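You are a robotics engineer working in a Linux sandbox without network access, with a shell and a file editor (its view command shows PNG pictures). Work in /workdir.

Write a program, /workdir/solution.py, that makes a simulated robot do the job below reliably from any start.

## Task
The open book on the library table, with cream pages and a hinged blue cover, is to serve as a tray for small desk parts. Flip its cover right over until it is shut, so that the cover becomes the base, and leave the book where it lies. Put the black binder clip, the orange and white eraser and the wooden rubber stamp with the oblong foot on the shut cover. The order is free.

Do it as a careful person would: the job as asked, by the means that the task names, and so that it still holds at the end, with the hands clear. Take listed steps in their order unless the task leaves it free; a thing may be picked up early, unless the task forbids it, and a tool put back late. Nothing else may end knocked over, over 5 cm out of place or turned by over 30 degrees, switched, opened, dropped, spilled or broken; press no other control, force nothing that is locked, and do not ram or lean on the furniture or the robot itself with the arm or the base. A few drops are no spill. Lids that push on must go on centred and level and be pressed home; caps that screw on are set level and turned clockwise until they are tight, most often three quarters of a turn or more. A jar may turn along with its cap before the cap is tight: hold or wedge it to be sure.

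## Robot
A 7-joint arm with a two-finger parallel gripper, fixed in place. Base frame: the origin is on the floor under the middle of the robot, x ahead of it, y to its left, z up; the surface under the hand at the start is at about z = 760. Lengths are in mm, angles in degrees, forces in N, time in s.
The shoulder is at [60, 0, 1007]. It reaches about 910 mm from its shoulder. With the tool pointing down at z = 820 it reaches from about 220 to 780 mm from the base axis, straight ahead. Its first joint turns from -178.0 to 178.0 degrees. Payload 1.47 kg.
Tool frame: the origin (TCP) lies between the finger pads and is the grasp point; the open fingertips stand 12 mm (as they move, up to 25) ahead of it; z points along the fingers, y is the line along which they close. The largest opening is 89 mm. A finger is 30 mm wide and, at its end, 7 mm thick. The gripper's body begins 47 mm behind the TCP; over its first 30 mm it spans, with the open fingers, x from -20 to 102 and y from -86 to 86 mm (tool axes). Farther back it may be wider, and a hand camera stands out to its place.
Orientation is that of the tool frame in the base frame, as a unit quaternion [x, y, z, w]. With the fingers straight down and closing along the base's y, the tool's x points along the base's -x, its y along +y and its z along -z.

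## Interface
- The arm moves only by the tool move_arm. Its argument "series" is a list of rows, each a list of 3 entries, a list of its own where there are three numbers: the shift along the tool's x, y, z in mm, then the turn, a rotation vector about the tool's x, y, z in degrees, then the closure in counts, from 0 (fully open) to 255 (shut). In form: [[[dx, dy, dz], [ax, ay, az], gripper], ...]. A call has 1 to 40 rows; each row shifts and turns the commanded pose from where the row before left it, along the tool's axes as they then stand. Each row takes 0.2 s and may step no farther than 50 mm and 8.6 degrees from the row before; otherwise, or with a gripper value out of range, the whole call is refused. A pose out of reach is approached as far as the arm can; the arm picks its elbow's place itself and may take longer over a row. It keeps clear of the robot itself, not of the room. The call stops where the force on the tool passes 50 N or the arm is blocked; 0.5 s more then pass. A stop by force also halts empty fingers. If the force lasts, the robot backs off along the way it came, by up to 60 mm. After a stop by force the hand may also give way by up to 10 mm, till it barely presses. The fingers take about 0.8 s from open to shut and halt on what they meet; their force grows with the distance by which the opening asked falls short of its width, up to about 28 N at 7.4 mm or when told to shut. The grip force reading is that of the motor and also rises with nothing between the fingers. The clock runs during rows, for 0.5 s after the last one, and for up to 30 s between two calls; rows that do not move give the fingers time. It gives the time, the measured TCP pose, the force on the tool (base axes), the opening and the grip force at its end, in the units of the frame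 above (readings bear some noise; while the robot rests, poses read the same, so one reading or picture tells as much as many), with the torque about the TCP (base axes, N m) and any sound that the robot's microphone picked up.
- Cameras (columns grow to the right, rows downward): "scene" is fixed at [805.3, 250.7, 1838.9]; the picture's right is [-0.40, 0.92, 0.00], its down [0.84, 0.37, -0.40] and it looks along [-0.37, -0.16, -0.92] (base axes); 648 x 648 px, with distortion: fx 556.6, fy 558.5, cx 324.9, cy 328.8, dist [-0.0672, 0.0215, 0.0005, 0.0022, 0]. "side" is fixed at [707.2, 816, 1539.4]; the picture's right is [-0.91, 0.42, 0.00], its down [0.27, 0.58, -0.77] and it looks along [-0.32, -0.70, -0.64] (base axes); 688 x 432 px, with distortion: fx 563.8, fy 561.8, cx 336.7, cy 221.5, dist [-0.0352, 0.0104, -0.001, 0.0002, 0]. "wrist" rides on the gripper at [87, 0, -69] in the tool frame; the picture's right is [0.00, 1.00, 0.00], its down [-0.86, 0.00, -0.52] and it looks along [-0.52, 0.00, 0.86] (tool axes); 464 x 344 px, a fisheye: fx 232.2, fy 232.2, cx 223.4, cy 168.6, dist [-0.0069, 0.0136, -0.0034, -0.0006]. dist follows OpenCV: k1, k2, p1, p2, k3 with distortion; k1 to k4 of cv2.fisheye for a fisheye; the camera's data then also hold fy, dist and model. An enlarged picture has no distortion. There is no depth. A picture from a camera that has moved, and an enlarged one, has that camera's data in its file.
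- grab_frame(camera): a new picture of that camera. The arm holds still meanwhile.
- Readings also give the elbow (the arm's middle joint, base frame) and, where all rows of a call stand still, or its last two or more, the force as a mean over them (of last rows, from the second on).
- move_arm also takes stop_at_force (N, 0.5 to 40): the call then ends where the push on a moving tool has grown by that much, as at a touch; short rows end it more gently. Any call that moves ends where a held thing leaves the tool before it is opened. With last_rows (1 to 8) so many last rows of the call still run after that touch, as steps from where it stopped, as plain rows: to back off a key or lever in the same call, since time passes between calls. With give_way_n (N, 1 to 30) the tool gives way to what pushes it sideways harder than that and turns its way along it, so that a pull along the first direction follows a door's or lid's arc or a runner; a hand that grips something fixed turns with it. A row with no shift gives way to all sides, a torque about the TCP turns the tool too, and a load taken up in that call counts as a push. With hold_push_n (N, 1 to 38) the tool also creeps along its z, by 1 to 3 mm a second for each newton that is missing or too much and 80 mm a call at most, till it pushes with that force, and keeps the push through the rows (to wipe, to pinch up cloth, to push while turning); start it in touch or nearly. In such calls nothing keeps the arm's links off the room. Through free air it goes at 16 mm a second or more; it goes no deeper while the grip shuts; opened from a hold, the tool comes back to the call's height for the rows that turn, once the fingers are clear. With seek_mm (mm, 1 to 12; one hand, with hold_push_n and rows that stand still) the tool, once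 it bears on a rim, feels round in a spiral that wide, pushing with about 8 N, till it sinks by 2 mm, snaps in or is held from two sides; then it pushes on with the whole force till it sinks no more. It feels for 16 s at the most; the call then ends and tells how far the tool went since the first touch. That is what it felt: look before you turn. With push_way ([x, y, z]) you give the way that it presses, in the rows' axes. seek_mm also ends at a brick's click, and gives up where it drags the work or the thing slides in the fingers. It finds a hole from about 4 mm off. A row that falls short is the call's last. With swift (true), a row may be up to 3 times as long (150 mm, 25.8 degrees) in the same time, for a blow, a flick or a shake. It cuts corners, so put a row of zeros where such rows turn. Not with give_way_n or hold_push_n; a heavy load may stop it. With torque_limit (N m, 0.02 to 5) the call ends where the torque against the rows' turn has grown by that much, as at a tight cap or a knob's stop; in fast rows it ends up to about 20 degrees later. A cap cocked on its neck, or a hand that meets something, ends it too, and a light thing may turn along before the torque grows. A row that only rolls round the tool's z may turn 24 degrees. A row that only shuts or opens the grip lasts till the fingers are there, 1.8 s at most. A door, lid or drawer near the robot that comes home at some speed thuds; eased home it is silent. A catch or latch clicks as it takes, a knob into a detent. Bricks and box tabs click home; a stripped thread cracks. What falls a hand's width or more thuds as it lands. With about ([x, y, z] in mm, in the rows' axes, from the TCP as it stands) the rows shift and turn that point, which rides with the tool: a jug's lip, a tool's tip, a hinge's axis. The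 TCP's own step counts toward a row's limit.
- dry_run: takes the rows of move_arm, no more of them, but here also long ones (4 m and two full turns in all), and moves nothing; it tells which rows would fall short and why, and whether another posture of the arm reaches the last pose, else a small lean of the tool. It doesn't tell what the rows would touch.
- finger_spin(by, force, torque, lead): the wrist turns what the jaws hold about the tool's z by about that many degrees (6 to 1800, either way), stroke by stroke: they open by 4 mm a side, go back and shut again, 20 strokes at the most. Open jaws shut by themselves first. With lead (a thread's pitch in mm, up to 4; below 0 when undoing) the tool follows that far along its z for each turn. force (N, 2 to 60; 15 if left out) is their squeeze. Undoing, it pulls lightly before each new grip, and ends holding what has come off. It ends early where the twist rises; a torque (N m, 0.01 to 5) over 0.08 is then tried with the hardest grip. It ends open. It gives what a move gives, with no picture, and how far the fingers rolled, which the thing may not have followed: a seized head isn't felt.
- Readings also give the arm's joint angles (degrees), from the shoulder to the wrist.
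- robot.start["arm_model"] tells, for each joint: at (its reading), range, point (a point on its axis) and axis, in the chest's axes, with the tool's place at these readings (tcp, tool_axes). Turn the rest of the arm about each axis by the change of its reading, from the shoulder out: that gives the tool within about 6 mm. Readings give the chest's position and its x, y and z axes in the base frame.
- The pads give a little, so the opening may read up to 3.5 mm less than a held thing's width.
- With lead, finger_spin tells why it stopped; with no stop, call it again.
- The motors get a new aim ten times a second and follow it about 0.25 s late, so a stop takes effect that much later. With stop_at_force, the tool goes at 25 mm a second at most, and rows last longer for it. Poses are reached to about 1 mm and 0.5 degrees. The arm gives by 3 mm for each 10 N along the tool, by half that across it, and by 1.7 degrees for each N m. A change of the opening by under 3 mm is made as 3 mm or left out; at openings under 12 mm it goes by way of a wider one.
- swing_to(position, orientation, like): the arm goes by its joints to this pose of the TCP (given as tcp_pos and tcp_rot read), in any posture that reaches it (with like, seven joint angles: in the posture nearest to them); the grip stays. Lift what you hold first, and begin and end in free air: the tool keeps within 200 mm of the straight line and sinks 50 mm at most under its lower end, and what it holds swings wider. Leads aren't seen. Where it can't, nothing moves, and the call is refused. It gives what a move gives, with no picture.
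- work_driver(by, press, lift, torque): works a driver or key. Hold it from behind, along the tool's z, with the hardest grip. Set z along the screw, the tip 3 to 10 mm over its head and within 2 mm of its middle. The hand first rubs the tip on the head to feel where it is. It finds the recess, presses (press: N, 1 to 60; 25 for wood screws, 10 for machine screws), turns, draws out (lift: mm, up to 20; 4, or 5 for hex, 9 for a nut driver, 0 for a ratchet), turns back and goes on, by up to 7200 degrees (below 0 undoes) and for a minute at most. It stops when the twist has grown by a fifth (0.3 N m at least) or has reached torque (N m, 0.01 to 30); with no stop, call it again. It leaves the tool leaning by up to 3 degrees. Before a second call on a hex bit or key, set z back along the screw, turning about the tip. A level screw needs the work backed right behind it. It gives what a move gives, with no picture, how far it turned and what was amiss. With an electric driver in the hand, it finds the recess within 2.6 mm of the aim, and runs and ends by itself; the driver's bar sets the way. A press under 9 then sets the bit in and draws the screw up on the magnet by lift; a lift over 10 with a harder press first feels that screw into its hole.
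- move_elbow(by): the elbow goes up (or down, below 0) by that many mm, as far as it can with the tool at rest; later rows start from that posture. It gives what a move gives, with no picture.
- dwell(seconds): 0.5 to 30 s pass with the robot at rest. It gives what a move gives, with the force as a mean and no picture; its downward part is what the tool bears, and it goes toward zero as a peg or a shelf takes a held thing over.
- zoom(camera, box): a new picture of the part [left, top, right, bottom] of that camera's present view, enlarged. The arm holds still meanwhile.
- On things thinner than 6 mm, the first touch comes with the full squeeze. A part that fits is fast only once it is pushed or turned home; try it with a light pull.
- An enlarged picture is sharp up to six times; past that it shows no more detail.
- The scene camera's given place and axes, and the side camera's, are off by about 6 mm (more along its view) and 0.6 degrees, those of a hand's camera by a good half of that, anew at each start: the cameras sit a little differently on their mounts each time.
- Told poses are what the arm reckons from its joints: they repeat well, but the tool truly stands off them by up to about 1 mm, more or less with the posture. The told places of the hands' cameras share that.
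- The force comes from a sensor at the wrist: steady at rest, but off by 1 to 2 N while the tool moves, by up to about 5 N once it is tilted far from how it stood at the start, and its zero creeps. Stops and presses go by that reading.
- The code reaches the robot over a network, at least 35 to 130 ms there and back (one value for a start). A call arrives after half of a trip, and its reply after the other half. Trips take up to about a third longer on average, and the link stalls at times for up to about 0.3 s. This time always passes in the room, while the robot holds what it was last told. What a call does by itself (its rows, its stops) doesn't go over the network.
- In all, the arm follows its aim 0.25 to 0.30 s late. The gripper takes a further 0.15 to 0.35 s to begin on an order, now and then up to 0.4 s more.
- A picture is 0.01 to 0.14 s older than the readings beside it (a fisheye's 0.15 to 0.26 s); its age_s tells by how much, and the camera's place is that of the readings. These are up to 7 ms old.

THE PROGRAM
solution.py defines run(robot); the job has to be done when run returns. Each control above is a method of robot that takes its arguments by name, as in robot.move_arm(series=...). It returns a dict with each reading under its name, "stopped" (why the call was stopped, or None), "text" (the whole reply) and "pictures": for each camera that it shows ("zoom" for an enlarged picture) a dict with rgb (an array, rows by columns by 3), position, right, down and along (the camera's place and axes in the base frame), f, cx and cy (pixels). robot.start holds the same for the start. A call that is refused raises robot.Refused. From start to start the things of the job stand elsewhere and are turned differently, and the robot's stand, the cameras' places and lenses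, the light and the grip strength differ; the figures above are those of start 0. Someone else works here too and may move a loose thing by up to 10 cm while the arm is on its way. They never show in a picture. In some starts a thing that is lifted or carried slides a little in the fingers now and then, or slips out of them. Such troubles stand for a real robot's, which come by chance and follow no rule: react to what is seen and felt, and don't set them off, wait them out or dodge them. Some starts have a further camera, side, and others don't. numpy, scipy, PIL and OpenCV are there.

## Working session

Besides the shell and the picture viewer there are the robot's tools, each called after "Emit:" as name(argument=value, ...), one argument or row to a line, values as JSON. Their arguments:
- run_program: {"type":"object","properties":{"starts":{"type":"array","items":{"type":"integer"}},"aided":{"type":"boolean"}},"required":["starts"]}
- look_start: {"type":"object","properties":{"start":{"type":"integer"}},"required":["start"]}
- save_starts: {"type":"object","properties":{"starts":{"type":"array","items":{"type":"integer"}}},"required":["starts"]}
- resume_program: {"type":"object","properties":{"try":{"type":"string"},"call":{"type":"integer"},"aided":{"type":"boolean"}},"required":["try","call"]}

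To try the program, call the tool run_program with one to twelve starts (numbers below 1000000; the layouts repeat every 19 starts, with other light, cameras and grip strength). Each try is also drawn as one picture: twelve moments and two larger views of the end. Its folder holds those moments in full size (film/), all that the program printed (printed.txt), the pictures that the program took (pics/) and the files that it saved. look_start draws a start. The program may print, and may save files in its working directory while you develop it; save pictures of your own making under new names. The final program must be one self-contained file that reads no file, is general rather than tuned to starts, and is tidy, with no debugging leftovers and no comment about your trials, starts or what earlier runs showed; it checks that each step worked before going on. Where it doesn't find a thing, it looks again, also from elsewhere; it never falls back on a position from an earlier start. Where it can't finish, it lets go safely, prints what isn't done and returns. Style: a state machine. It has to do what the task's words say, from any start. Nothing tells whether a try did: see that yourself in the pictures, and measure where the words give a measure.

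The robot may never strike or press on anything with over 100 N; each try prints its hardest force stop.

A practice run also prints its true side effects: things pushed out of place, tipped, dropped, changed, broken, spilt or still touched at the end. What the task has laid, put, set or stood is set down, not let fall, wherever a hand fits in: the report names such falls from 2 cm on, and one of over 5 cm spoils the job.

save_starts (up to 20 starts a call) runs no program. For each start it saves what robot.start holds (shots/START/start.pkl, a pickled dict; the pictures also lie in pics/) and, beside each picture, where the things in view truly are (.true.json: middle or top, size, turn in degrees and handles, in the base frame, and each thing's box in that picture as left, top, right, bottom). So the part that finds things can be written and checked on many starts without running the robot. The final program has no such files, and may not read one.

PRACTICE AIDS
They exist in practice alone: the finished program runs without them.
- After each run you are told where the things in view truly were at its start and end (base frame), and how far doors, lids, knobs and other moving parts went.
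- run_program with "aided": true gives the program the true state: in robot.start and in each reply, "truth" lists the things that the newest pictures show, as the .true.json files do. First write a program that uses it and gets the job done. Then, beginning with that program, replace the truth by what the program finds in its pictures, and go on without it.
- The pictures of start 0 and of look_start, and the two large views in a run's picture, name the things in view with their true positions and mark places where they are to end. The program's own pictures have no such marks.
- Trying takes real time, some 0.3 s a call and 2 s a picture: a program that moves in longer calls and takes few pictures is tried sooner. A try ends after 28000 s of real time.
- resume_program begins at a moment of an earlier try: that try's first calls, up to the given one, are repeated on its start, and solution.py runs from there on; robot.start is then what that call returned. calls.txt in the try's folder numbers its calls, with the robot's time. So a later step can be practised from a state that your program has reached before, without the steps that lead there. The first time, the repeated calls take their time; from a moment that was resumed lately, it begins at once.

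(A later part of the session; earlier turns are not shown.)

View /workdir/dev/m0.png

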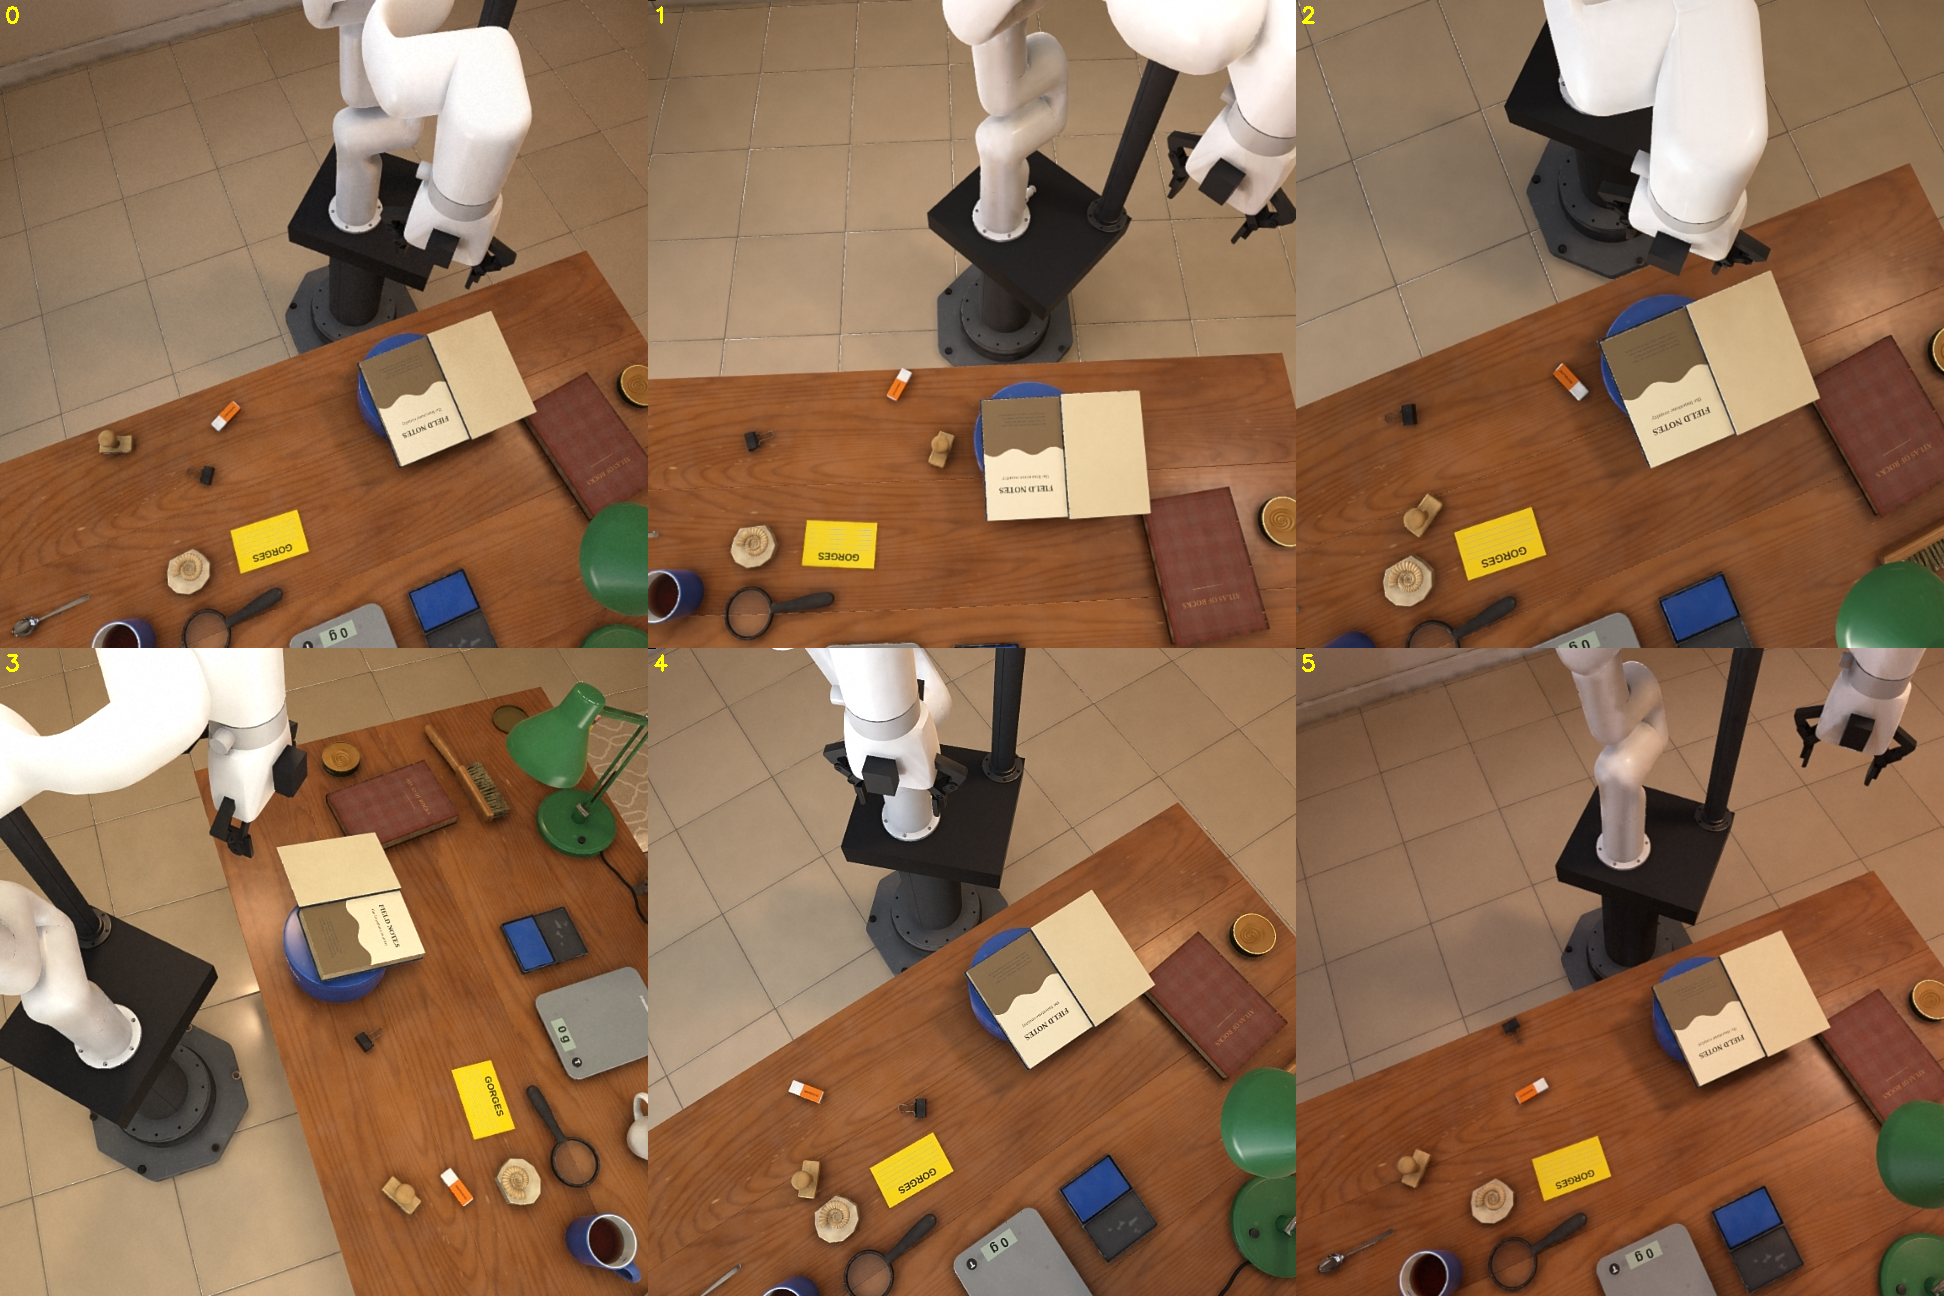

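View /workdir/dev/m1.png

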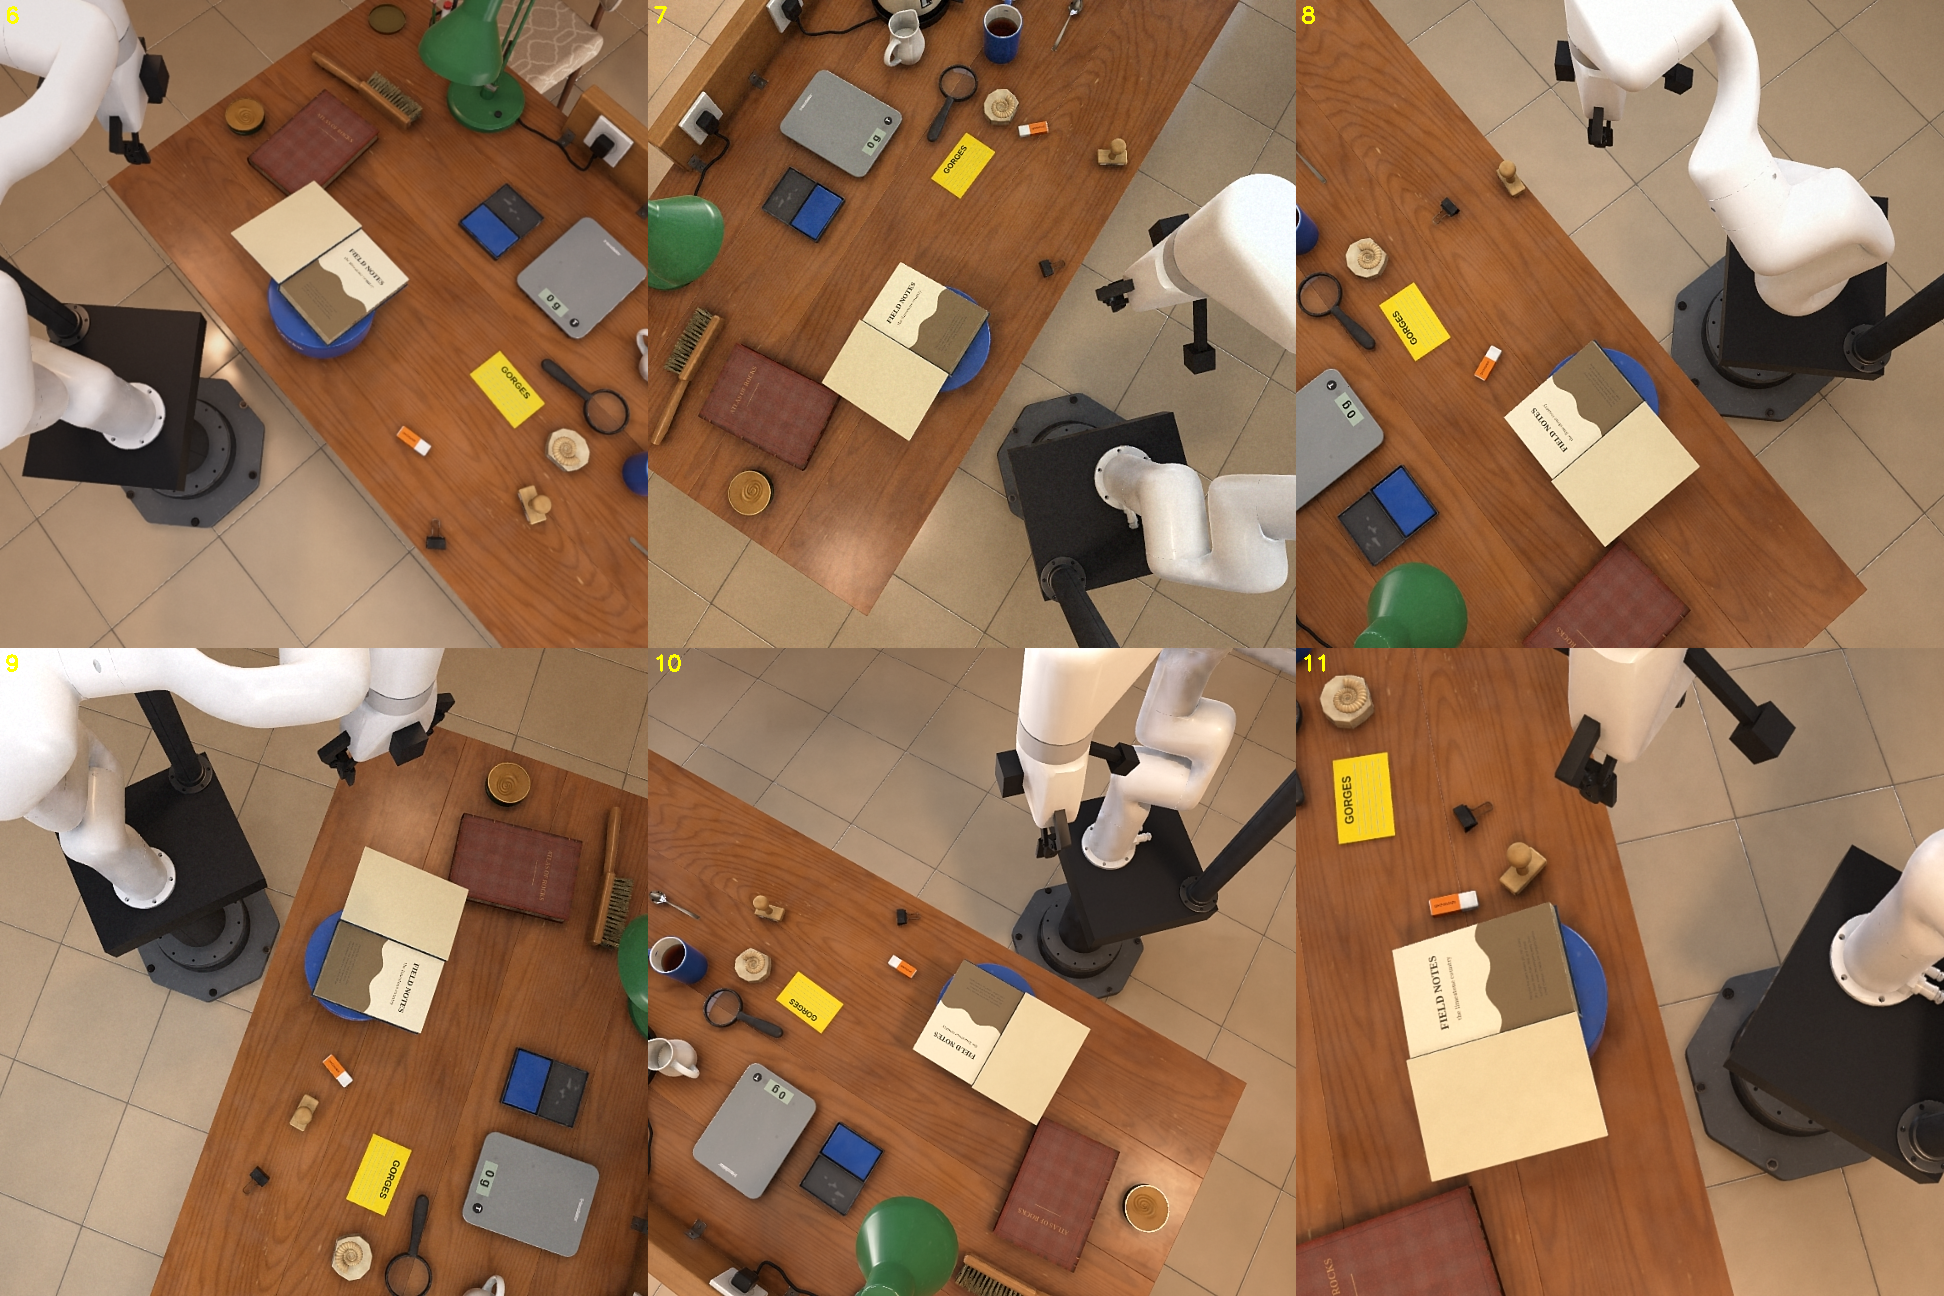

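View /workdir/dev/m2.png

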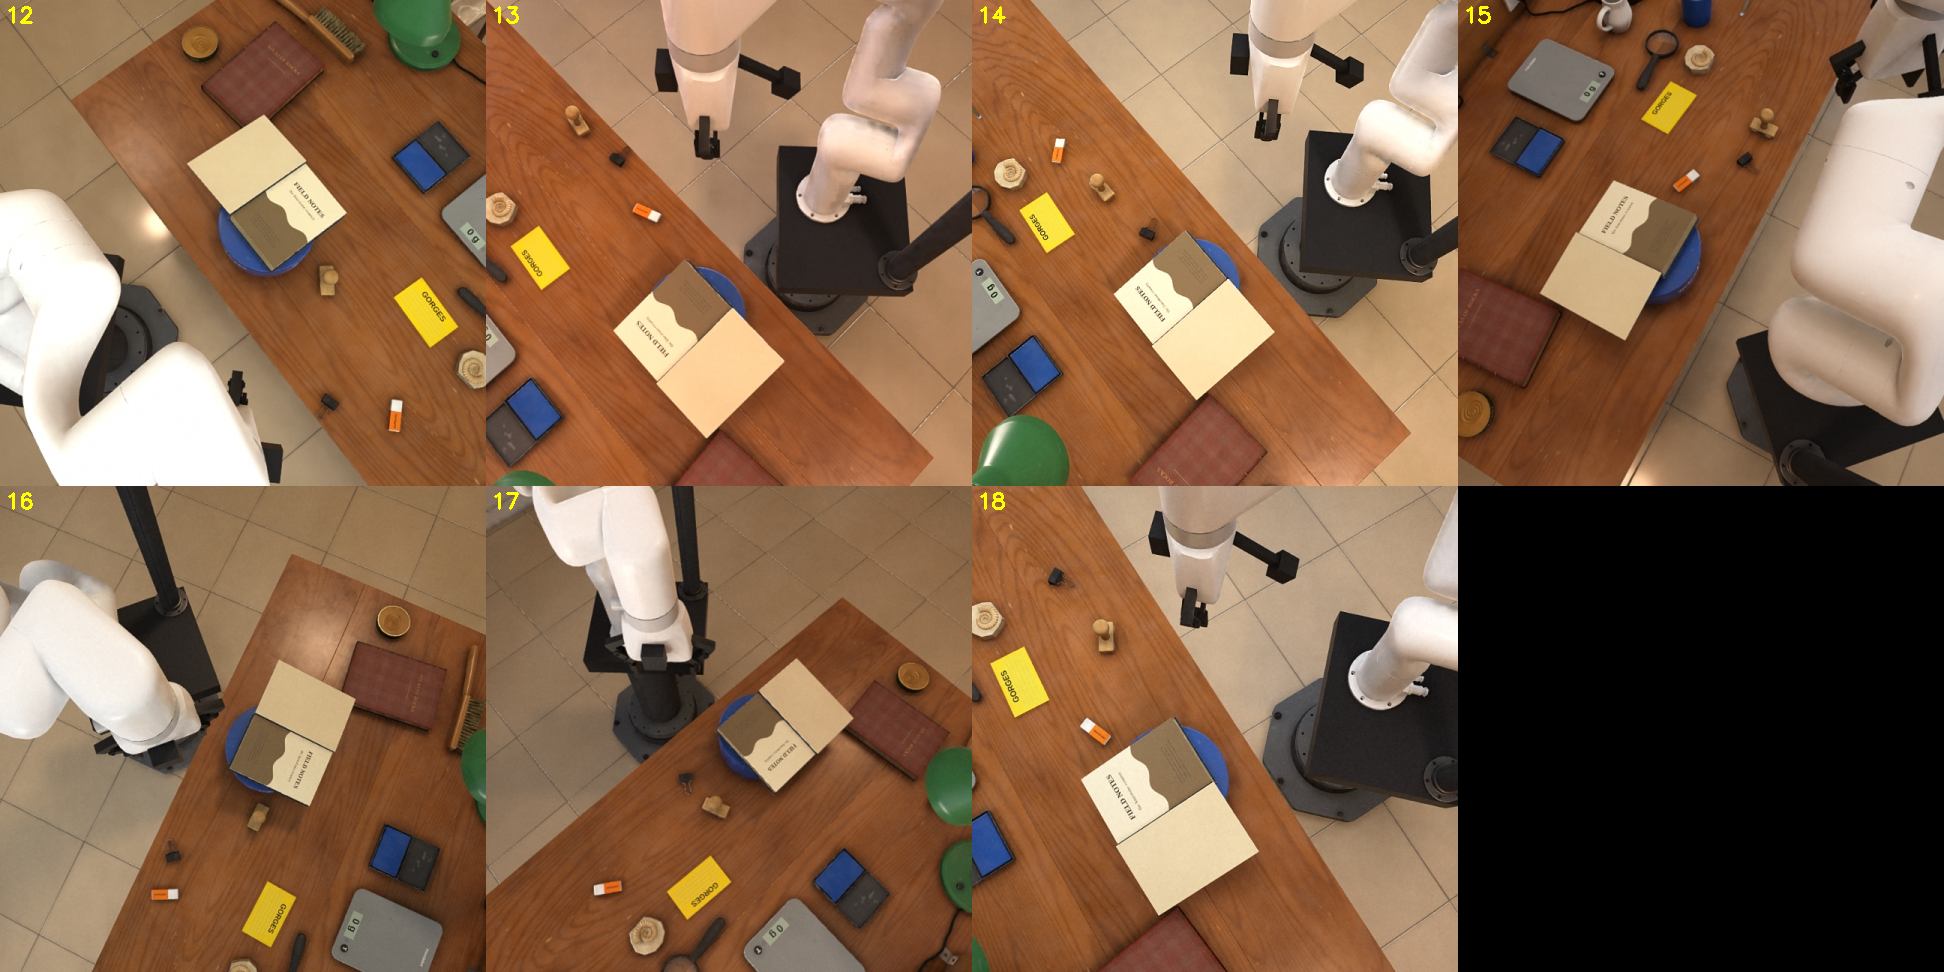

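```bash
cd /workdir; python3 -c "
import json,pickle
for i in range(19):
    s=pickle.load(open(f'shots/{i}/start.pkl','rb'))
    print('==',i,s['tcp_pos'],s['tcp_rot'],s['chest position'],list(s['pictures']),s['pictures']['scene']['position'],s['pictures']['side']['position'])
    T={}
    for c in ['scene','side','wrist']:
        for t in json.load(open(f'shots/{i}/pics/000_{c}.true.json'))['things']: T.setdefault(t['name'],t)
    for n in sorted(T):
        t=T[n]; print('  ',n,*[v for k,v in t.items() if k not in('name','box','moves')])
"
```

```text
== 0 [399.1, 234.9, 1188.5] [-0.001, 1.0, -0.001, 0.0] [0.1, 0.0, 1007.0] ['scene', 'wrist', 'side'] [ 805.3  250.7 1838.9] [ 707.2  816.  1539.4]
   binder clip [745.0, -38.0, 768.0] [32.0, 53.0, 17.0] -167.0 0 [760.0, 777.0]
   biscuit tin [443.0, 267.0, 802.0] [196.0, 196.0, 85.0] -45.0 0 [760.0, 845.0]
   book [481.0, 281.0, 870.0] [135.0, 200.0, 23.0] -45.0 12 [837.0, 903.0]
   book cover [390.0, 375.0, 883.0] [[343.0, 420.0, 879.0]] [-0.69, -0.7, 0.2] [438.0, 328.0, 886.0] 185.0 [0.0, 185.0]
   eraser [626.0, -43.0, 766.0] [62.0, 22.0, 12.0] -17.0 0 [760.0, 772.0]
   lid [443.0, 267.0, 848.0] [202.0, 202.0, 34.0] -45.0 0 [831.0, 865.0] [[443.0, 267.0, 860.0]]
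   rubber stamp [763.0, -211.0, 799.0] [62.0, 32.0, 78.0] 118.0 0 [760.0, 838.0] [[763.0, -211.0, 821.0]]
== 1 [117.5, 373.3, 1225.3] [0.0, 1.0, -0.001, 0.0] [-0.1, -0.2, 1006.9] ['scene', 'wrist', 'side'] [ 620.9  429.7 1842.1] [1034.3 -153.4 1567.7]
   binder clip [738.0, -7.0, 768.0] [32.0, 53.0, 17.0] 64.0 0 [760.0, 777.0]
   book cover [354.0, 481.0, 883.0] [[307.0, 526.0, 879.0]] [-0.69, -0.7, 0.2] [403.0, 434.0, 886.0] 185.0 [0.0, 185.0]
   eraser [486.0, 114.0, 766.0] [62.0, 22.0, 12.0] -164.0 0 [760.0, 772.0]
   rubber stamp [521.0, 260.0, 799.0] [62.0, 32.0, 78.0] 23.0 0 [760.0, 838.0] [[521.0, 260.0, 821.0]]
== 2 [399.2, 255.8, 1161.5] [-0.001, 1.0, 0.0, 0.0] [-0.1, 0.1, 1007.1] ['scene', 'wrist', 'side'] [ 600.6  274.4 1845.3] [1286.9  564.6 1855.1]
   binder clip [717.0, -58.0, 768.0] [32.0, 53.0, 17.0] -149.0 0 [760.0, 777.0]
   biscuit tin [479.0, 302.0, 802.0] [196.0, 196.0, 85.0] -45.0 0 [760.0, 845.0]
   book [517.0, 316.0, 870.0] [135.0, 200.0, 23.0] -45.0 12 [837.0, 903.0]
   book cover [425.0, 410.0, 883.0] [[378.0, 456.0, 879.0]] [-0.69, -0.7, 0.2] [473.0, 363.0, 886.0] 185.0 [0.0, 185.0]
   eraser [561.0, 173.0, 766.0] [62.0, 22.0, 12.0] 66.0 0 [760.0, 772.0]
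   lid [479.0, 302.0, 848.0] [202.0, 202.0, 34.0] -45.0 0 [831.0, 865.0] [[479.0, 302.0, 860.0]]
   rubber stamp [840.0, 44.0, 799.0] [62.0, 32.0, 78.0] -12.0 0 [760.0, 838.0] [[840.0, 44.0, 821.0]]
== 3 [299.0, 252.7, 1258.8] [0.0, 1.0, 0.0, 0.0] [0.2, -0.0, 1007.0] ['scene', 'wrist', 'side'] [ 565.  -113.3 1854.8] [1116.   234.7 1595.1]
   binder clip [502.0, 216.0, 768.0] [32.0, 53.0, 17.0] -28.0 0 [760.0, 777.0]
   book [411.0, 351.0, 870.0] [135.0, 200.0, 23.0] -45.0 12 [837.0, 903.0]
   book cover [319.0, 445.0, 883.0] [[272.0, 491.0, 879.0]] [-0.69, -0.7, 0.2] [367.0, 398.0, 886.0] 185.0 [0.0, 185.0]
   eraser [743.0, 45.0, 766.0] [62.0, 22.0, 12.0] 152.0 0 [760.0, 772.0]
   lid [373.0, 337.0, 848.0] [202.0, 202.0, 34.0] -45.0 0 [831.0, 865.0] [[373.0, 337.0, 860.0]]
   rubber stamp [665.0, -10.0, 799.0] [62.0, 32.0, 78.0] -15.0 0 [760.0, 838.0] [[665.0, -10.0, 821.0]]
== 4 [306.2, 94.2, 1194.5] [0.001, 1.0, 0.001, 0.0] [-0.1, 0.1, 1007.0] ['scene', 'wrist', 'side'] [ 717.6  279.2 1840. ] [-150.2  573.  1510.4]
   binder clip [660.0, 148.0, 768.0] [32.0, 53.0, 17.0] -168.0 0 [760.0, 777.0]
   book [446.0, 316.0, 870.0] [135.0, 200.0, 23.0] -45.0 12 [837.0, 903.0]
   book cover [354.0, 410.0, 883.0] [[307.0, 456.0, 879.0]] [-0.69, -0.7, 0.2] [403.0, 363.0, 886.0] 185.0 [0.0, 185.0]
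   eraser [671.0, -49.0, 766.0] [62.0, 22.0, 12.0] -98.0 0 [760.0, 772.0]
   lid [408.0, 302.0, 848.0] [202.0, 202.0, 34.0] -45.0 0 [831.0, 865.0] [[408.0, 302.0, 860.0]]
   rubber stamp [816.0, -1.0, 799.0] [62.0, 32.0, 78.0] 6.0 0 [760.0, 838.0] [[816.0, -1.0, 821.0]]
== 5 [116.5, 369.3, 1201.5] [0.0, 1.0, 0.0, 0.0] [-0.0, 0.2, 1007.0] ['scene', 'wrist', 'side'] [ 828.5  298.6 1854.5] [ 856.7 -399.7 1673.4]
   binder clip [568.0, -36.0, 768.0] [32.0, 53.0, 17.0] -38.0 0 [760.0, 777.0]
   book cover [354.0, 410.0, 883.0] [[307.0, 456.0, 879.0]] [-0.69, -0.7, 0.2] [403.0, 363.0, 886.0] 185.0 [0.0, 185.0]
   eraser [662.0, 46.0, 766.0] [62.0, 22.0, 12.0] 142.0 0 [760.0, 772.0]
   rubber stamp [870.0, -92.0, 799.0] [62.0, 32.0, 78.0] 1.0 0 [760.0, 838.0] [[870.0, -92.0, 821.0]]
== 6 [161.6, 334.7, 1182.1] [0.0, 1.0, 0.0, 0.0] [0.0, -0.2, 1007.1] ['scene', 'wrist', 'side'] [ 452.8 -142.6 1861.9] [1179.6  259.5 1518. ]
   binder clip [636.0, -169.0, 768.0] [32.0, 53.0, 17.0] 1.0 0 [760.0, 777.0]
   book [446.0, 245.0, 870.0] [135.0, 200.0, 23.0] -45.0 12 [837.0, 903.0]
   book cover [354.0, 339.0, 883.0] [[307.0, 385.0, 879.0]] [-0.69, -0.7, 0.2] [403.0, 292.0, 886.0] 185.0 [0.0, 185.0]
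   eraser [591.0, -10.0, 766.0] [62.0, 22.0, 12.0] -33.0 0 [760.0, 772.0]
   lid [408.0, 231.0, 848.0] [202.0, 202.0, 34.0] -45.0 0 [831.0, 865.0] [[408.0, 231.0, 860.0]]
   rubber stamp [803.0, -107.0, 799.0] [62.0, 32.0, 78.0] -69.0 0 [760.0, 838.0] [[803.0, -107.0, 821.0]]
== 7 [360.7, 20.1, 1217.3] [0.0, 1.0, 0.0, 0.0] [0.0, 0.1, 1007.0] ['scene', 'wrist', 'side'] [ 284.8  269.1 1886.2] [ 815.4 -317.2 1688.3]
   binder clip [508.0, 40.0, 768.0] [32.0, 53.0, 17.0] -174.0 0 [760.0, 777.0]
   book cover [354.0, 410.0, 883.0] [[307.0, 456.0, 879.0]] [-0.69, -0.7, 0.2] [403.0, 363.0, 886.0] 185.0 [0.0, 185.0]
   eraser [806.0, 7.0, 766.0] [62.0, 22.0, 12.0] 87.0 0 [760.0, 772.0]
   rubber stamp [706.0, -139.0, 799.0] [62.0, 32.0, 78.0] -103.0 0 [760.0, 838.0] [[706.0, -139.0, 821.0]]
== 8 [391.5, -6.1, 1232.2] [-0.001, 1.0, 0.0, 0.0] [0.2, -0.1, 1007.0] ['scene', 'wrist', 'side'] [ 311.4  500.8 2194.5] [ 812.9  772.1 1566.9]
   binder clip [705.0, -6.0, 768.0] [32.0, 53.0, 17.0] -41.0 0 [760.0, 777.0]
   book cover [319.0, 446.0, 883.0] [[272.0, 491.0, 879.0]] [-0.69, -0.7, 0.2] [367.0, 399.0, 886.0] 185.0 [0.0, 185.0]
   eraser [582.0, 270.0, 766.0] [62.0, 22.0, 12.0] -112.0 0 [760.0, 772.0]
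   rubber stamp [586.0, -81.0, 799.0] [62.0, 32.0, 78.0] 128.0 0 [760.0, 838.0] [[586.0, -81.0, 821.0]]
== 9 [214.5, 399.9, 1155.5] [0.0, 1.0, 0.0, 0.0] [-0.1, 0.0, 1007.0] ['scene', 'wrist', 'side'] [ 517.1  173.1 1837.8] [ 771.1 -342.6 1576.6]
   binder clip [678.0, -41.0, 768.0] [32.0, 53.0, 17.0] -158.0 0 [760.0, 777.0]
   biscuit tin [408.0, 302.0, 802.0] [196.0, 196.0, 85.0] -45.0 0 [760.0, 845.0]
   book [446.0, 316.0, 870.0] [135.0, 200.0, 23.0] -45.0 12 [837.0, 903.0]
   book cover [354.0, 410.0, 883.0] [[307.0, 456.0, 879.0]] [-0.69, -0.7, 0.2] [403.0, 363.0, 886.0] 185.0 [0.0, 185.0]
   eraser [562.0, 183.0, 766.0] [62.0, 22.0, 12.0] 14.0 0 [760.0, 772.0]
   lid [408.0, 302.0, 848.0] [202.0, 202.0, 34.0] -45.0 0 [831.0, 865.0] [[408.0, 302.0, 860.0]]
   rubber stamp [603.0, 96.0, 799.0] [62.0, 32.0, 78.0] -54.0 0 [760.0, 838.0] [[603.0, 96.0, 821.0]]
== 10 [344.9, 184.7, 1253.4] [0.0, 1.0, 0.0, 0.0] [0.2, 0.1, 1007.0] ['scene', 'wrist', 'side'] [ 512.8  525.7 1853.5] [1162.6 -237.5 1488.2]
   binder clip [552.0, 70.0, 768.0] [32.0, 53.0, 17.0] 82.0 0 [760.0, 777.0]
   book [481.0, 351.0, 870.0] [135.0, 200.0, 23.0] -45.0 12 [837.0, 903.0]
   book cover [390.0, 446.0, 883.0] [[343.0, 491.0, 879.0]] [-0.69, -0.7, 0.2] [438.0, 399.0, 886.0] 185.0 [0.0, 185.0]
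   eraser [589.0, 181.0, 766.0] [62.0, 22.0, 12.0] -47.0 0 [760.0, 772.0]
   lid [443.0, 337.0, 848.0] [202.0, 202.0, 34.0] -45.0 0 [831.0, 865.0] [[443.0, 337.0, 860.0]]
   rubber stamp [851.0, -17.0, 799.0] [62.0, 32.0, 78.0] 150.0 0 [760.0, 838.0] [[851.0, -17.0, 821.0]]
== 11 [358.9, 156.1, 1233.9] [0.0, 1.0, 0.0, 0.0] [-0.2, 0.1, 1007.1] ['scene', 'wrist', 'side'] [ 201.6  440.6 1760.9] [ 954.2  567.7 1481.7]
   binder clip [618.0, 111.0, 768.0] [32.0, 53.0, 17.0] 154.0 0 [760.0, 777.0]
   book [446.0, 316.0, 870.0] [135.0, 200.0, 23.0] -45.0 12 [837.0, 903.0]
   book cover [354.0, 410.0, 883.0] [[307.0, 456.0, 879.0]] [-0.69, -0.7, 0.2] [403.0, 363.0, 886.0] 185.0 [0.0, 185.0]
   eraser [568.0, 233.0, 766.0] [62.0, 22.0, 12.0] -136.0 0 [760.0, 772.0]
   lid [408.0, 302.0, 848.0] [202.0, 202.0, 34.0] -45.0 0 [831.0, 865.0] [[408.0, 302.0, 860.0]]
   rubber stamp [515.0, 149.0, 799.0] [62.0, 32.0, 78.0] 81.0 0 [760.0, 838.0] [[515.0, 149.0, 821.0]]
== 12 [458.8, -65.0, 1208.6] [-0.001, 1.0, 0.0, 0.0] [-0.1, -0.2, 1007.1] ['scene', 'wrist', 'side'] [ 462.7   45.8 1876.8] [1219.6  -23.3 1462.8]
   binder clip [641.0, -49.0, 768.0] [32.0, 53.0, 17.0] 150.0 0 [760.0, 777.0]
   book cover [425.0, 410.0, 883.0] [[378.0, 456.0, 879.0]] [-0.69, -0.7, 0.2] [473.0, 363.0, 886.0] 185.0 [0.0, 185.0]
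   eraser [783.0, -47.0, 766.0] [62.0, 22.0, 12.0] 88.0 0 [760.0, 772.0]
   rubber stamp [618.0, 211.0, 799.0] [62.0, 32.0, 78.0] 98.0 0 [760.0, 838.0] [[618.0, 211.0, 821.0]]
== 13 [302.9, 106.4, 1254.5] [0.001, 1.0, 0.0, 0.0] [0.0, 0.1, 1007.0] ['scene', 'wrist', 'side'] [ 261.9  459.  1843.1] [ 907.5 -423.6 1486.8]
   binder clip [533.0, -82.0, 768.0] [32.0, 53.0, 17.0] 147.0 0 [760.0, 777.0]
   book [375.0, 316.0, 870.0] [135.0, 200.0, 23.0] -45.0 12 [837.0, 903.0]
   book cover [284.0, 410.0, 883.0] [[237.0, 456.0, 879.0]] [-0.69, -0.7, 0.2] [332.0, 363.0, 886.0] 185.0 [0.0, 185.0]
   eraser [462.0, 62.0, 766.0] [62.0, 22.0, 12.0] 157.0 0 [760.0, 772.0]
   rubber stamp [644.0, -158.0, 799.0] [62.0, 32.0, 78.0] 125.0 0 [760.0, 838.0] [[644.0, -158.0, 821.0]]
== 14 [301.4, 108.9, 1244.4] [-0.001, 1.0, 0.0, 0.0] [-0.1, 0.0, 1006.9] ['scene', 'wrist', 'side'] [ 342.1  482.2 1854.2] [1030.4  341.4 1677.5]
   binder clip [520.0, 164.0, 768.0] [32.0, 53.0, 17.0] 161.0 0 [760.0, 777.0]
   book cover [354.0, 410.0, 883.0] [[307.0, 456.0, 879.0]] [-0.69, -0.7, 0.2] [403.0, 363.0, 886.0] 185.0 [0.0, 185.0]
   eraser [765.0, -8.0, 766.0] [62.0, 22.0, 12.0] -90.0 0 [760.0, 772.0]
   rubber stamp [644.0, 82.0, 799.0] [62.0, 32.0, 78.0] 137.0 0 [760.0, 838.0] [[644.0, 82.0, 821.0]]
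== 15 [390.9, -20.7, 1201.6] [0.0, 1.0, 0.0, 0.001] [-0.0, -0.0, 1007.0] ['scene', 'wrist', 'side'] [  73.5  323.1 1723.7] [ 937.6 -268.1 1867.2]
   binder clip [525.0, 72.0, 768.0] [32.0, 53.0, 17.0] 113.0 0 [760.0, 777.0]
   book cover [319.0, 446.0, 883.0] [[272.0, 491.0, 879.0]] [-0.69, -0.7, 0.2] [367.0, 399.0, 886.0] 185.0 [0.0, 185.0]
   eraser [526.0, 221.0, 766.0] [62.0, 22.0, 12.0] -65.0 0 [760.0, 772.0]
   rubber stamp [604.0, 10.0, 799.0] [62.0, 32.0, 78.0] -133.0 0 [760.0, 838.0] [[604.0, 10.0, 821.0]]
== 16 [357.0, 98.0, 1234.5] [0.001, 1.0, 0.001, 0.0] [0.1, 0.1, 1007.0] ['scene', 'wrist', 'side'] [ 499.4  161.2 1852.8] [-111.1  400.8 1664. ]
   binder clip [513.0, -32.0, 768.0] [32.0, 53.0, 17.0] 86.0 0 [760.0, 777.0]
   book [411.0, 280.0, 870.0] [135.0, 200.0, 23.0] -45.0 12 [837.0, 903.0]
   book cover [319.0, 375.0, 883.0] [[272.0, 420.0, 879.0]] [-0.69, -0.7, 0.2] [367.0, 328.0, 886.0] 185.0 [0.0, 185.0]
   eraser [602.0, -78.0, 766.0] [62.0, 22.0, 12.0] 72.0 0 [760.0, 772.0]
   lid [373.0, 267.0, 848.0] [202.0, 202.0, 34.0] -45.0 0 [831.0, 865.0] [[373.0, 267.0, 860.0]]
   rubber stamp [510.0, 190.0, 799.0] [62.0, 32.0, 78.0] -48.0 0 [760.0, 838.0] [[510.0, 190.0, 821.0]]
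== 17 [434.2, 188.1, 1165.5] [0.0, 1.0, -0.001, 0.0] [0.2, 0.0, 1007.1] ['scene', 'wrist', 'side'] [ 817.8  303.2 1797.9] [ 734.6  887.1 1513.3]
   binder clip [522.0, 197.0, 768.0] [32.0, 53.0, 17.0] -76.0 0 [760.0, 777.0]
   biscuit tin [408.0, 373.0, 802.0] [196.0, 196.0, 85.0] -45.0 0 [760.0, 845.0]
   book [446.0, 387.0, 870.0] [135.0, 200.0, 23.0] -45.0 12 [837.0, 903.0]
   book cover [354.0, 481.0, 883.0] [[307.0, 526.0, 879.0]] [-0.69, -0.7, 0.2] [403.0, 434.0, 886.0] 185.0 [0.0, 185.0]
   eraser [774.0, 34.0, 766.0] [62.0, 22.0, 12.0] -78.0 0 [760.0, 772.0]
   lid [408.0, 373.0, 848.0] [202.0, 202.0, 34.0] -45.0 0 [831.0, 865.0] [[408.0, 373.0, 860.0]]
   rubber stamp [582.0, 272.0, 799.0] [62.0, 32.0, 78.0] 68.0 0 [760.0, 838.0] [[582.0, 272.0, 821.0]]
== 18 [392.9, 83.1, 1171.0] [-0.001, 1.0, 0.0, 0.0] [0.0, 0.1, 1006.9] ['scene', 'wrist', 'side'] [ 304.3  397.  1827.4] [1118.8   94.2 1576.5]
   binder clip [740.0, -59.0, 768.0] [32.0, 53.0, 17.0] 79.0 0 [760.0, 777.0]
   biscuit tin [408.0, 302.0, 802.0] [196.0, 196.0, 85.0] -45.0 0 [760.0, 845.0]
   book [446.0, 316.0, 870.0] [135.0, 200.0, 23.0] -45.0 12 [837.0, 903.0]
   book cover [354.0, 410.0, 883.0] [[307.0, 456.0, 879.0]] [-0.69, -0.7, 0.2] [403.0, 363.0, 886.0] 185.0 [0.0, 185.0]
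   eraser [584.0, 235.0, 766.0] [62.0, 22.0, 12.0] -24.0 0 [760.0, 772.0]
   lid [408.0, 302.0, 848.0] [202.0, 202.0, 34.0] -45.0 0 [831.0, 865.0] [[408.0, 302.0, 860.0]]
   rubber stamp [614.0, 45.0, 799.0] [62.0, 32.0, 78.0] -74.0 0 [760.0, 838.0] [[614.0, 45.0, 821.0]]
```

```bash
cd /workdir; python3 -c "
import pickle
for i in range(19):
    s=pickle.load(open(f'shots/{i}/start.pkl','rb'))
    w=s['pictures']['wrist']
    print(i,s['joint angles'],w['f'],w['cx'],w['cy'],w['rgb'].shape,s['pictures']['scene']['f'],s['pictures']['scene']['rgb'].shape)
"
cat > dev/core.py <<'E'
import numpy as np, cv2, pickle, time
from scipy.spatial.transform import Rotation as Rot
UP=np.array([0,0,1.])
def unit(v):
    v=np.asarray(v,float); return v/np.linalg.norm(v)
def turn(axis,deg): return Rot.from_rotvec(unit(axis)*np.radians(deg)).as_matrix()
def frame(z,x):
    z=unit(z); y=unit(np.cross(z,x)); return np.column_stack([np.cross(y,z),y,z])
def frame_y(z,y):
    z=unit(z); x=unit(np.cross(y,z)); return np.column_stack([x,np.cross(z,x),z])
class Arm:
    def __init__(s,robot):
        s.r=robot; s.last=robot.start; s.grip=0
    @property
    def pos(s): return np.array(s.last['tcp_pos'],float)
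    @property
    def rot(s): return Rot.from_quat(s.last['tcp_rot']).as_matrix()
    def rows(s,poses,step=40,ang=7.5):
        p,R=s.pos,s.rot; out=[]
        for q,Q in poses:
            rv=Rot.from_matrix(R.T@Q).as_rotvec()
            n=int(max(1,np.ceil(np.linalg.norm(q-p)/step),np.ceil(np.degrees(np.linalg.norm(rv))/ang)))
            d=(q-p)/n; dR=Rot.from_rotvec(rv/n).as_matrix()
            for i in range(n):
                out.append([(R.T@d).tolist(),np.degrees(rv/n).tolist(),int(s.grip)]); R=R@dR
            p=q
        return out
    def follow(s,poses,step=40,ang=7.5,**k):
        rows=s.rows(poses,step,ang)
        for i in range(0,len(rows),40):
            s.last=s.r.move_arm(series=rows[i:i+40],**k)
            if s.last['stopped']: print('STOP',s.last['stopped']); break
        return s.last
    def go(s,p,R=None,**k):
        return s.follow([(np.asarray(p,float),s.rot if R is None else R)],**k)
    def jaw(s,g,n=1):
        s.grip=g; s.last=s.r.move_arm(series=[[[0,0,0],[0,0,0],int(g)]]*n); return s.last
def project(pic,P):
    P=np.atleast_2d(P)-pic['position']
    c=P@np.array([pic['right'],pic['down'],pic['along']]).T
    f=pic['f']; fy=pic.get('fy',f); m=pic.get('model'); k=pic.get('dist')
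    if m=='fisheye':
        r=np.hypot(c[:,0],c[:,1])+1e-9; t=np.arctan2(r,c[:,2]); t2=t*t
        d=t*(1+t2*(k[0]+t2*(k[1]+t2*(k[2]+t2*k[3]))))/r
        x,y=c[:,0]*d,c[:,1]*d
    else:
        x,y=c[:,0]/c[:,2],c[:,1]/c[:,2]
        if k is not None:
            r2=x*x+y*y; g=1+r2*(k[0]+r2*(k[1]+r2*k[4]))
            x,y=x*g+2*k[2]*x*y+k[3]*(r2+2*x*x), y*g+k[2]*(r2+2*y*y)+2*k[3]*x*y
    return np.column_stack([pic['cx']+f*x,pic['cy']+fy*y])
def box(pic,P,r):
    c=project(pic,P)[0]; h=r*pic['f']/np.linalg.norm(np.asarray(P)-pic['position'])
    H,W=pic['rgb'].shape[:2]
    return [int(max(0,c[0]-h)),int(max(0,c[1]-h)),int(min(W,c[0]+h)),int(min(H,c[1]+h))]
def truth(rep):
    t=rep['truth']
    return {x['name']:x for x in (t['things'] if isinstance(t,dict) else t)}
E
cat > dev/e1.py <<'E'
def run(robot):
    a=Arm(robot); T=truth(robot.start); print(robot.start['truth'])
    S=robot.start['pictures']
    piv=np.array(T['book cover']['pivot'])
    r=robot.zoom(camera='side',box=box(S['side'],piv,180)); print(r['text'],{k:(v if k!='rgb' else v.shape) for k,v in r['pictures']['zoom'].items()})
    r=robot.zoom(camera='side',box=[290,0,470,140])
    r=robot.zoom(camera='scene',box=box(S['scene'],piv,180))
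    for n in ['binder clip','eraser','rubber stamp']:
        r=robot.zoom(camera='side',box=box(S['side'],T[n]['centre'],60))
    R=frame([0,0,-1],[1,1,0])
    r=robot.swing_to(position=[400,300,1150],orientation=Rot.from_matrix(R).as_quat().tolist(),like=[40,-8,0,89,0,99,0]); a.last=r; print(r['text'])
    r=a.go([420,330,1080]); print(r['text'],r.keys(),r['pictures'].keys())
    r=robot.grab_frame(camera='wrist'); print(r['text'],r.keys())
    r=robot.zoom(camera='wrist',box=[100,50,360,290]); print({k:(v if k!='rgb' else v.shape) for k,v in r['pictures']['zoom'].items()})
    c=np.array(T['binder clip']['centre'])
    R=frame([0.3,0,-1],[1,0,0])
    r=a.go(c+[-60,0,200],R); print(r['text'])
    r=a.go(c+[-30,0,80],R); print(r['text'])
    w=robot.grab_frame(camera='wrist')['pictures']['wrist']
    r=robot.zoom(camera='wrist',box=box(w,c,50))
    print(robot.dry_run(series=[[[0,0,0],[0,0,0],0],[[300,0,0],[0,0,0],0]]))
E
cat dev/core.py dev/e1.py > solution.py
```

```text
0 [36.0, -8.1, -1.1, 89.0, -0.2, 99.2, -145.2] 232.2 223.4 168.6 (344, 464, 3) 556.6 (648, 648, 3)
1 [80.6, -11.4, 0.5, 85.7, 0.1, 105.8, -98.9] 232.2 223.4 168.6 (344, 464, 3) 580.0 (648, 648, 3)
2 [37.0, -7.6, 0.0, 93.1, 0.0, 94.5, -143.1] 232.2 223.4 168.6 (344, 464, 3) 677.3 (648, 648, 3)
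3 [46.4, -13.2, 0.2, 80.9, 0.0, 112.3, -133.5] 232.2 223.4 168.6 (344, 464, 3) 623.3 (648, 648, 3)
4 [63.6, -39.8, -22.1, 108.9, -14.5, 108.1, -138.1] 232.2 223.4 168.6 (344, 464, 3) 579.5 (648, 648, 3)
5 [80.7, -14.4, 0.5, 92.9, 0.1, 101.6, -98.8] 232.2 223.4 168.6 (344, 464, 3) 578.4 (648, 648, 3)
6 [72.3, -20.4, 0.6, 101.6, 0.2, 98.8, -107.2] 232.2 223.4 168.6 (344, 464, 3) 591.6 (648, 648, 3)
7 [81.6, -43.5, -37.3, 97.2, -27.8, 116.9, -140.7] 232.2 223.4 168.6 (344, 464, 3) 562.1 (648, 648, 3)
8 [-97.8, -46.7, 42.9, 87.8, 36.7, 123.9, 137.3] 232.2 223.4 168.6 (344, 464, 3) 806.7 (648, 648, 3)
9 [67.6, -7.2, 1.1, 93.8, 0.1, 93.4, -111.3] 232.2 223.4 168.6 (344, 464, 3) 570.6 (648, 648, 3)
10 [60.1, -16.8, -19.4, 84.1, -6.0, 111.7, -140.7] 232.2 223.4 168.6 (344, 464, 3) 522.2 (648, 648, 3)
11 [72.8, -22.4, -30.3, 89.8, -11.8, 109.4, -139.5] 232.2 223.4 168.6 (344, 464, 3) 806.7 (648, 648, 3)
12 [-110.9, -39.4, 58.2, 82.5, 36.8, 115.6, 138.2] 232.2 223.4 168.6 (344, 464, 3) 705.4 (648, 648, 3)
13 [72.4, -33.6, -24.3, 93.1, -14.9, 117.4, -135.0] 232.2 223.4 168.6 (344, 464, 3) 684.7 (648, 648, 3)
14 [62.8, -32.8, -19.9, 96.2, -11.7, 114.6, -139.1] 232.2 223.4 168.6 (344, 464, 3) 667.5 (648, 648, 3)
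15 [-86.3, -43.2, 42.7, 97.0, 30.6, 114.1, 141.2] 232.2 223.4 168.6 (344, 464, 3) 631.2 (648, 648, 3)
16 [79.0, -31.6, -34.6, 92.6, -18.9, 113.2, -139.0] 232.2 223.4 168.6 (344, 464, 3) 595.2 (648, 648, 3)
17 [54.4, -9.4, -24.3, 93.3, -3.9, 95.4, -149.8] 232.2 223.4 168.6 (344, 464, 3) 575.3 (648, 648, 3)
18 [86.1, -38.7, -42.8, 103.4, -26.2, 105.4, -137.2] 232.2 223.4 168.6 (344, 464, 3) 740.1 (648, 648, 3)
```

Emit:
run_program(
  starts=[0],
  aided=true,
)

```text
start 0: the program ran to its end; ended at 11 s after 15 calls; force stops 0; side effects: none; picture: runs/002_start0/film.png
truly, at the start (base frame, mm): book cover middle [390.0, 375.0, 883.0], turned to 185.0 degrees (shut 0.0, open 185.0); binder clip middle [745.0, -38.0, 768.0], turned -167.0 degrees; eraser middle [626.0, -43.0, 766.0], turned -17.0 degrees; rubber stamp middle [763.0, -211.0, 799.0], turned 118.0 degrees; book middle [481.0, 281.0, 870.0], turned -45.0 degrees; lid middle [443.0, 267.0, 848.0], turned -45.0 degrees; biscuit tin middle [443.0, 267.0, 802.0], turned -45.0 degrees
truly, at the end (base frame, mm): book cover middle [390.0, 375.0, 883.0], turned to 185.0 degrees (shut 0.0, open 185.0); binder clip middle [745.0, -38.0, 768.0], turned -167.0 degrees; eraser middle [626.0, -43.0, 766.0], turned -17.0 degrees; rubber stamp middle [763.0, -211.0, 799.0], turned 118.0 degrees; index card middle [799.0, 135.0, 761.0], turned -49.0 degrees; ammonite fossil middle [905.0, 29.0, 774.0], turned -39.0 degrees; magnifying glass middle [940.0, 135.0, 769.0], turned -37.0 degrees; mug middle [1061.0, -14.0, 807.0], turned -25.0 degrees; kitchen scale tare button middle [925.0, 268.0, 779.0], slid to -0.0 (shut 0.0, open 2.0); book middle [481.0, 281.0, 870.0],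 turned -45.0 degrees; teaspoon middle [1068.0, -162.0, 767.0], turned -40.0 degrees; lid middle [443.0, 267.0, 848.0], turned -45.0 degrees; biscuit tin middle [443.0, 267.0, 802.0], turned -45.0 degrees
truly, parts that move: book cover turns from 0 (shut) to 185 (open) degrees: 185 at the start, 185 to 185 on the way, 185 at the end; kitchen scale tare button slides from 0 (shut) to 2 (open) mm: -0 at the start, -0 to -0 on the way, -0 at the end
0, 1.0, 0.0], [0.0, 0.0, 1.0]]
{'stopped': None, 'text': 'would fall short: row 2 (row 2: the arm is stretched; short by 164.0 mm and 0.0 degrees; no clear posture reaches the last pose from here)', 'would fall short': 'row 2 (row 2: the arm is stretched; short by 164.0 mm and 0.0 degrees; no clear posture reaches the last pose from here)', 'truth': [{'name': 'book cover', 'centre': [390.0, 375.0, 883.0], 'handles': [[343.0, 420.0, 879.0]], 'moves': 'turns', 'axis': [-0.69, -0.7, 0.2], 'pivot': [438.0, 328.0, 886.0], 'now': 185.0, 'shut_open': [0.0, 185.0]}, {'name': 'binder clip', 'centre': [745.0, -38.0, 768.0], 'size': [32.0, 53.0, 17.0], 'yaw': -167.0, 'tilt': 0, 'foot_top_z': [760.0, 777.0]}, {'name': 'eraser', 'centre': [626.0, -43.0, 766.0], 'size': [62.0, 22.0, 12.0], 'yaw': -17.0, 'tilt': 0, 'foot_top_z': [760.0, 772.0]}, {'name': 'rubber stamp', 'centre': [763.0, -211.0, 799.0], 'size': [62.0, 32.0, 78.0], 'yaw': 118.0, 'tilt': 0, 'foot_top_z': [760.0, 838.0], 'handles': [[763.0, -211.0, 821.0]]}, {'name': 'index card', 'centre': [799.0, 135.0, 761.0], 'size': [127.0, 76.0, 2.0], 'yaw': -49.0, 'tilt': 0, 'foot_top_z': [759.0, 763.0]}, {'name': 'ammonite fossil', 'centre': [905.0, 29.0, 774.0], 'size': [80.0, 67.0, 29.0], 'yaw': -39.0, 'tilt': 0, 'foot_top_z': [760.0, 789.0]}, {'name': 'magnifying glass', 'centre':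 [940.0, 135.0, 769.0], 'size': [190.0, 83.0, 18.0], 'yaw': -37.0, 'tilt': 0, 'foot_top_z': [760.0, 778.0], 'handles': [[902.0, 163.0, 769.0]]}, {'name': 'mug', 'centre': [1061.0, -14.0, 807.0], 'size': [116.0, 78.0, 95.0], 'yaw': -25.0, 'tilt': 0, 'foot_top_z': [760.0, 855.0], 'handles': [[1109.0, -36.0, 815.0]]}, {'name': 'kitchen scale tare button', 'centre': [925.0, 268.0, 779.0], 'handles': [[925.0, 268.0, 781.0]], 'moves': 'slides', 'axis': [0.0, 0.0, -1.0], 'now': -0.0, 'shut_open': [0.0, 2.0]}, {'name': 'book', 'centre': [481.0, 281.0, 870.0], 'size': [135.0, 200.0, 23.0], 'yaw': -45.0, 'tilt': 12, 'foot_top_z': [837.0, 903.0]}, {'name': 'teaspoon', 'centre': [1068.0, -162.0, 767.0], 'size': [140.0, 29.0, 14.0], 'yaw': -40.0, 'tilt': 0, 'foot_top_z': [760.0, 774.0], 'handles': [[1053.0, -150.0, 767.0]]}, {'name': 'lid', 'centre': [443.0, 267.0, 848.0], 'size': [202.0, 202.0, 34.0], 'yaw': -45.0, 'tilt': 0, 'foot_top_z': [831.0, 865.0], 'handles': [[443.0, 267.0, 860.0]]}, {'name': 'biscuit tin', 'centre': [443.0, 267.0, 802.0], 'size': [196.0, 196.0, 85.0], 'yaw': -45.0, 'tilt': 0, 'foot_top_z': [760.0, 845.0]}], 'pictures': {}}
```

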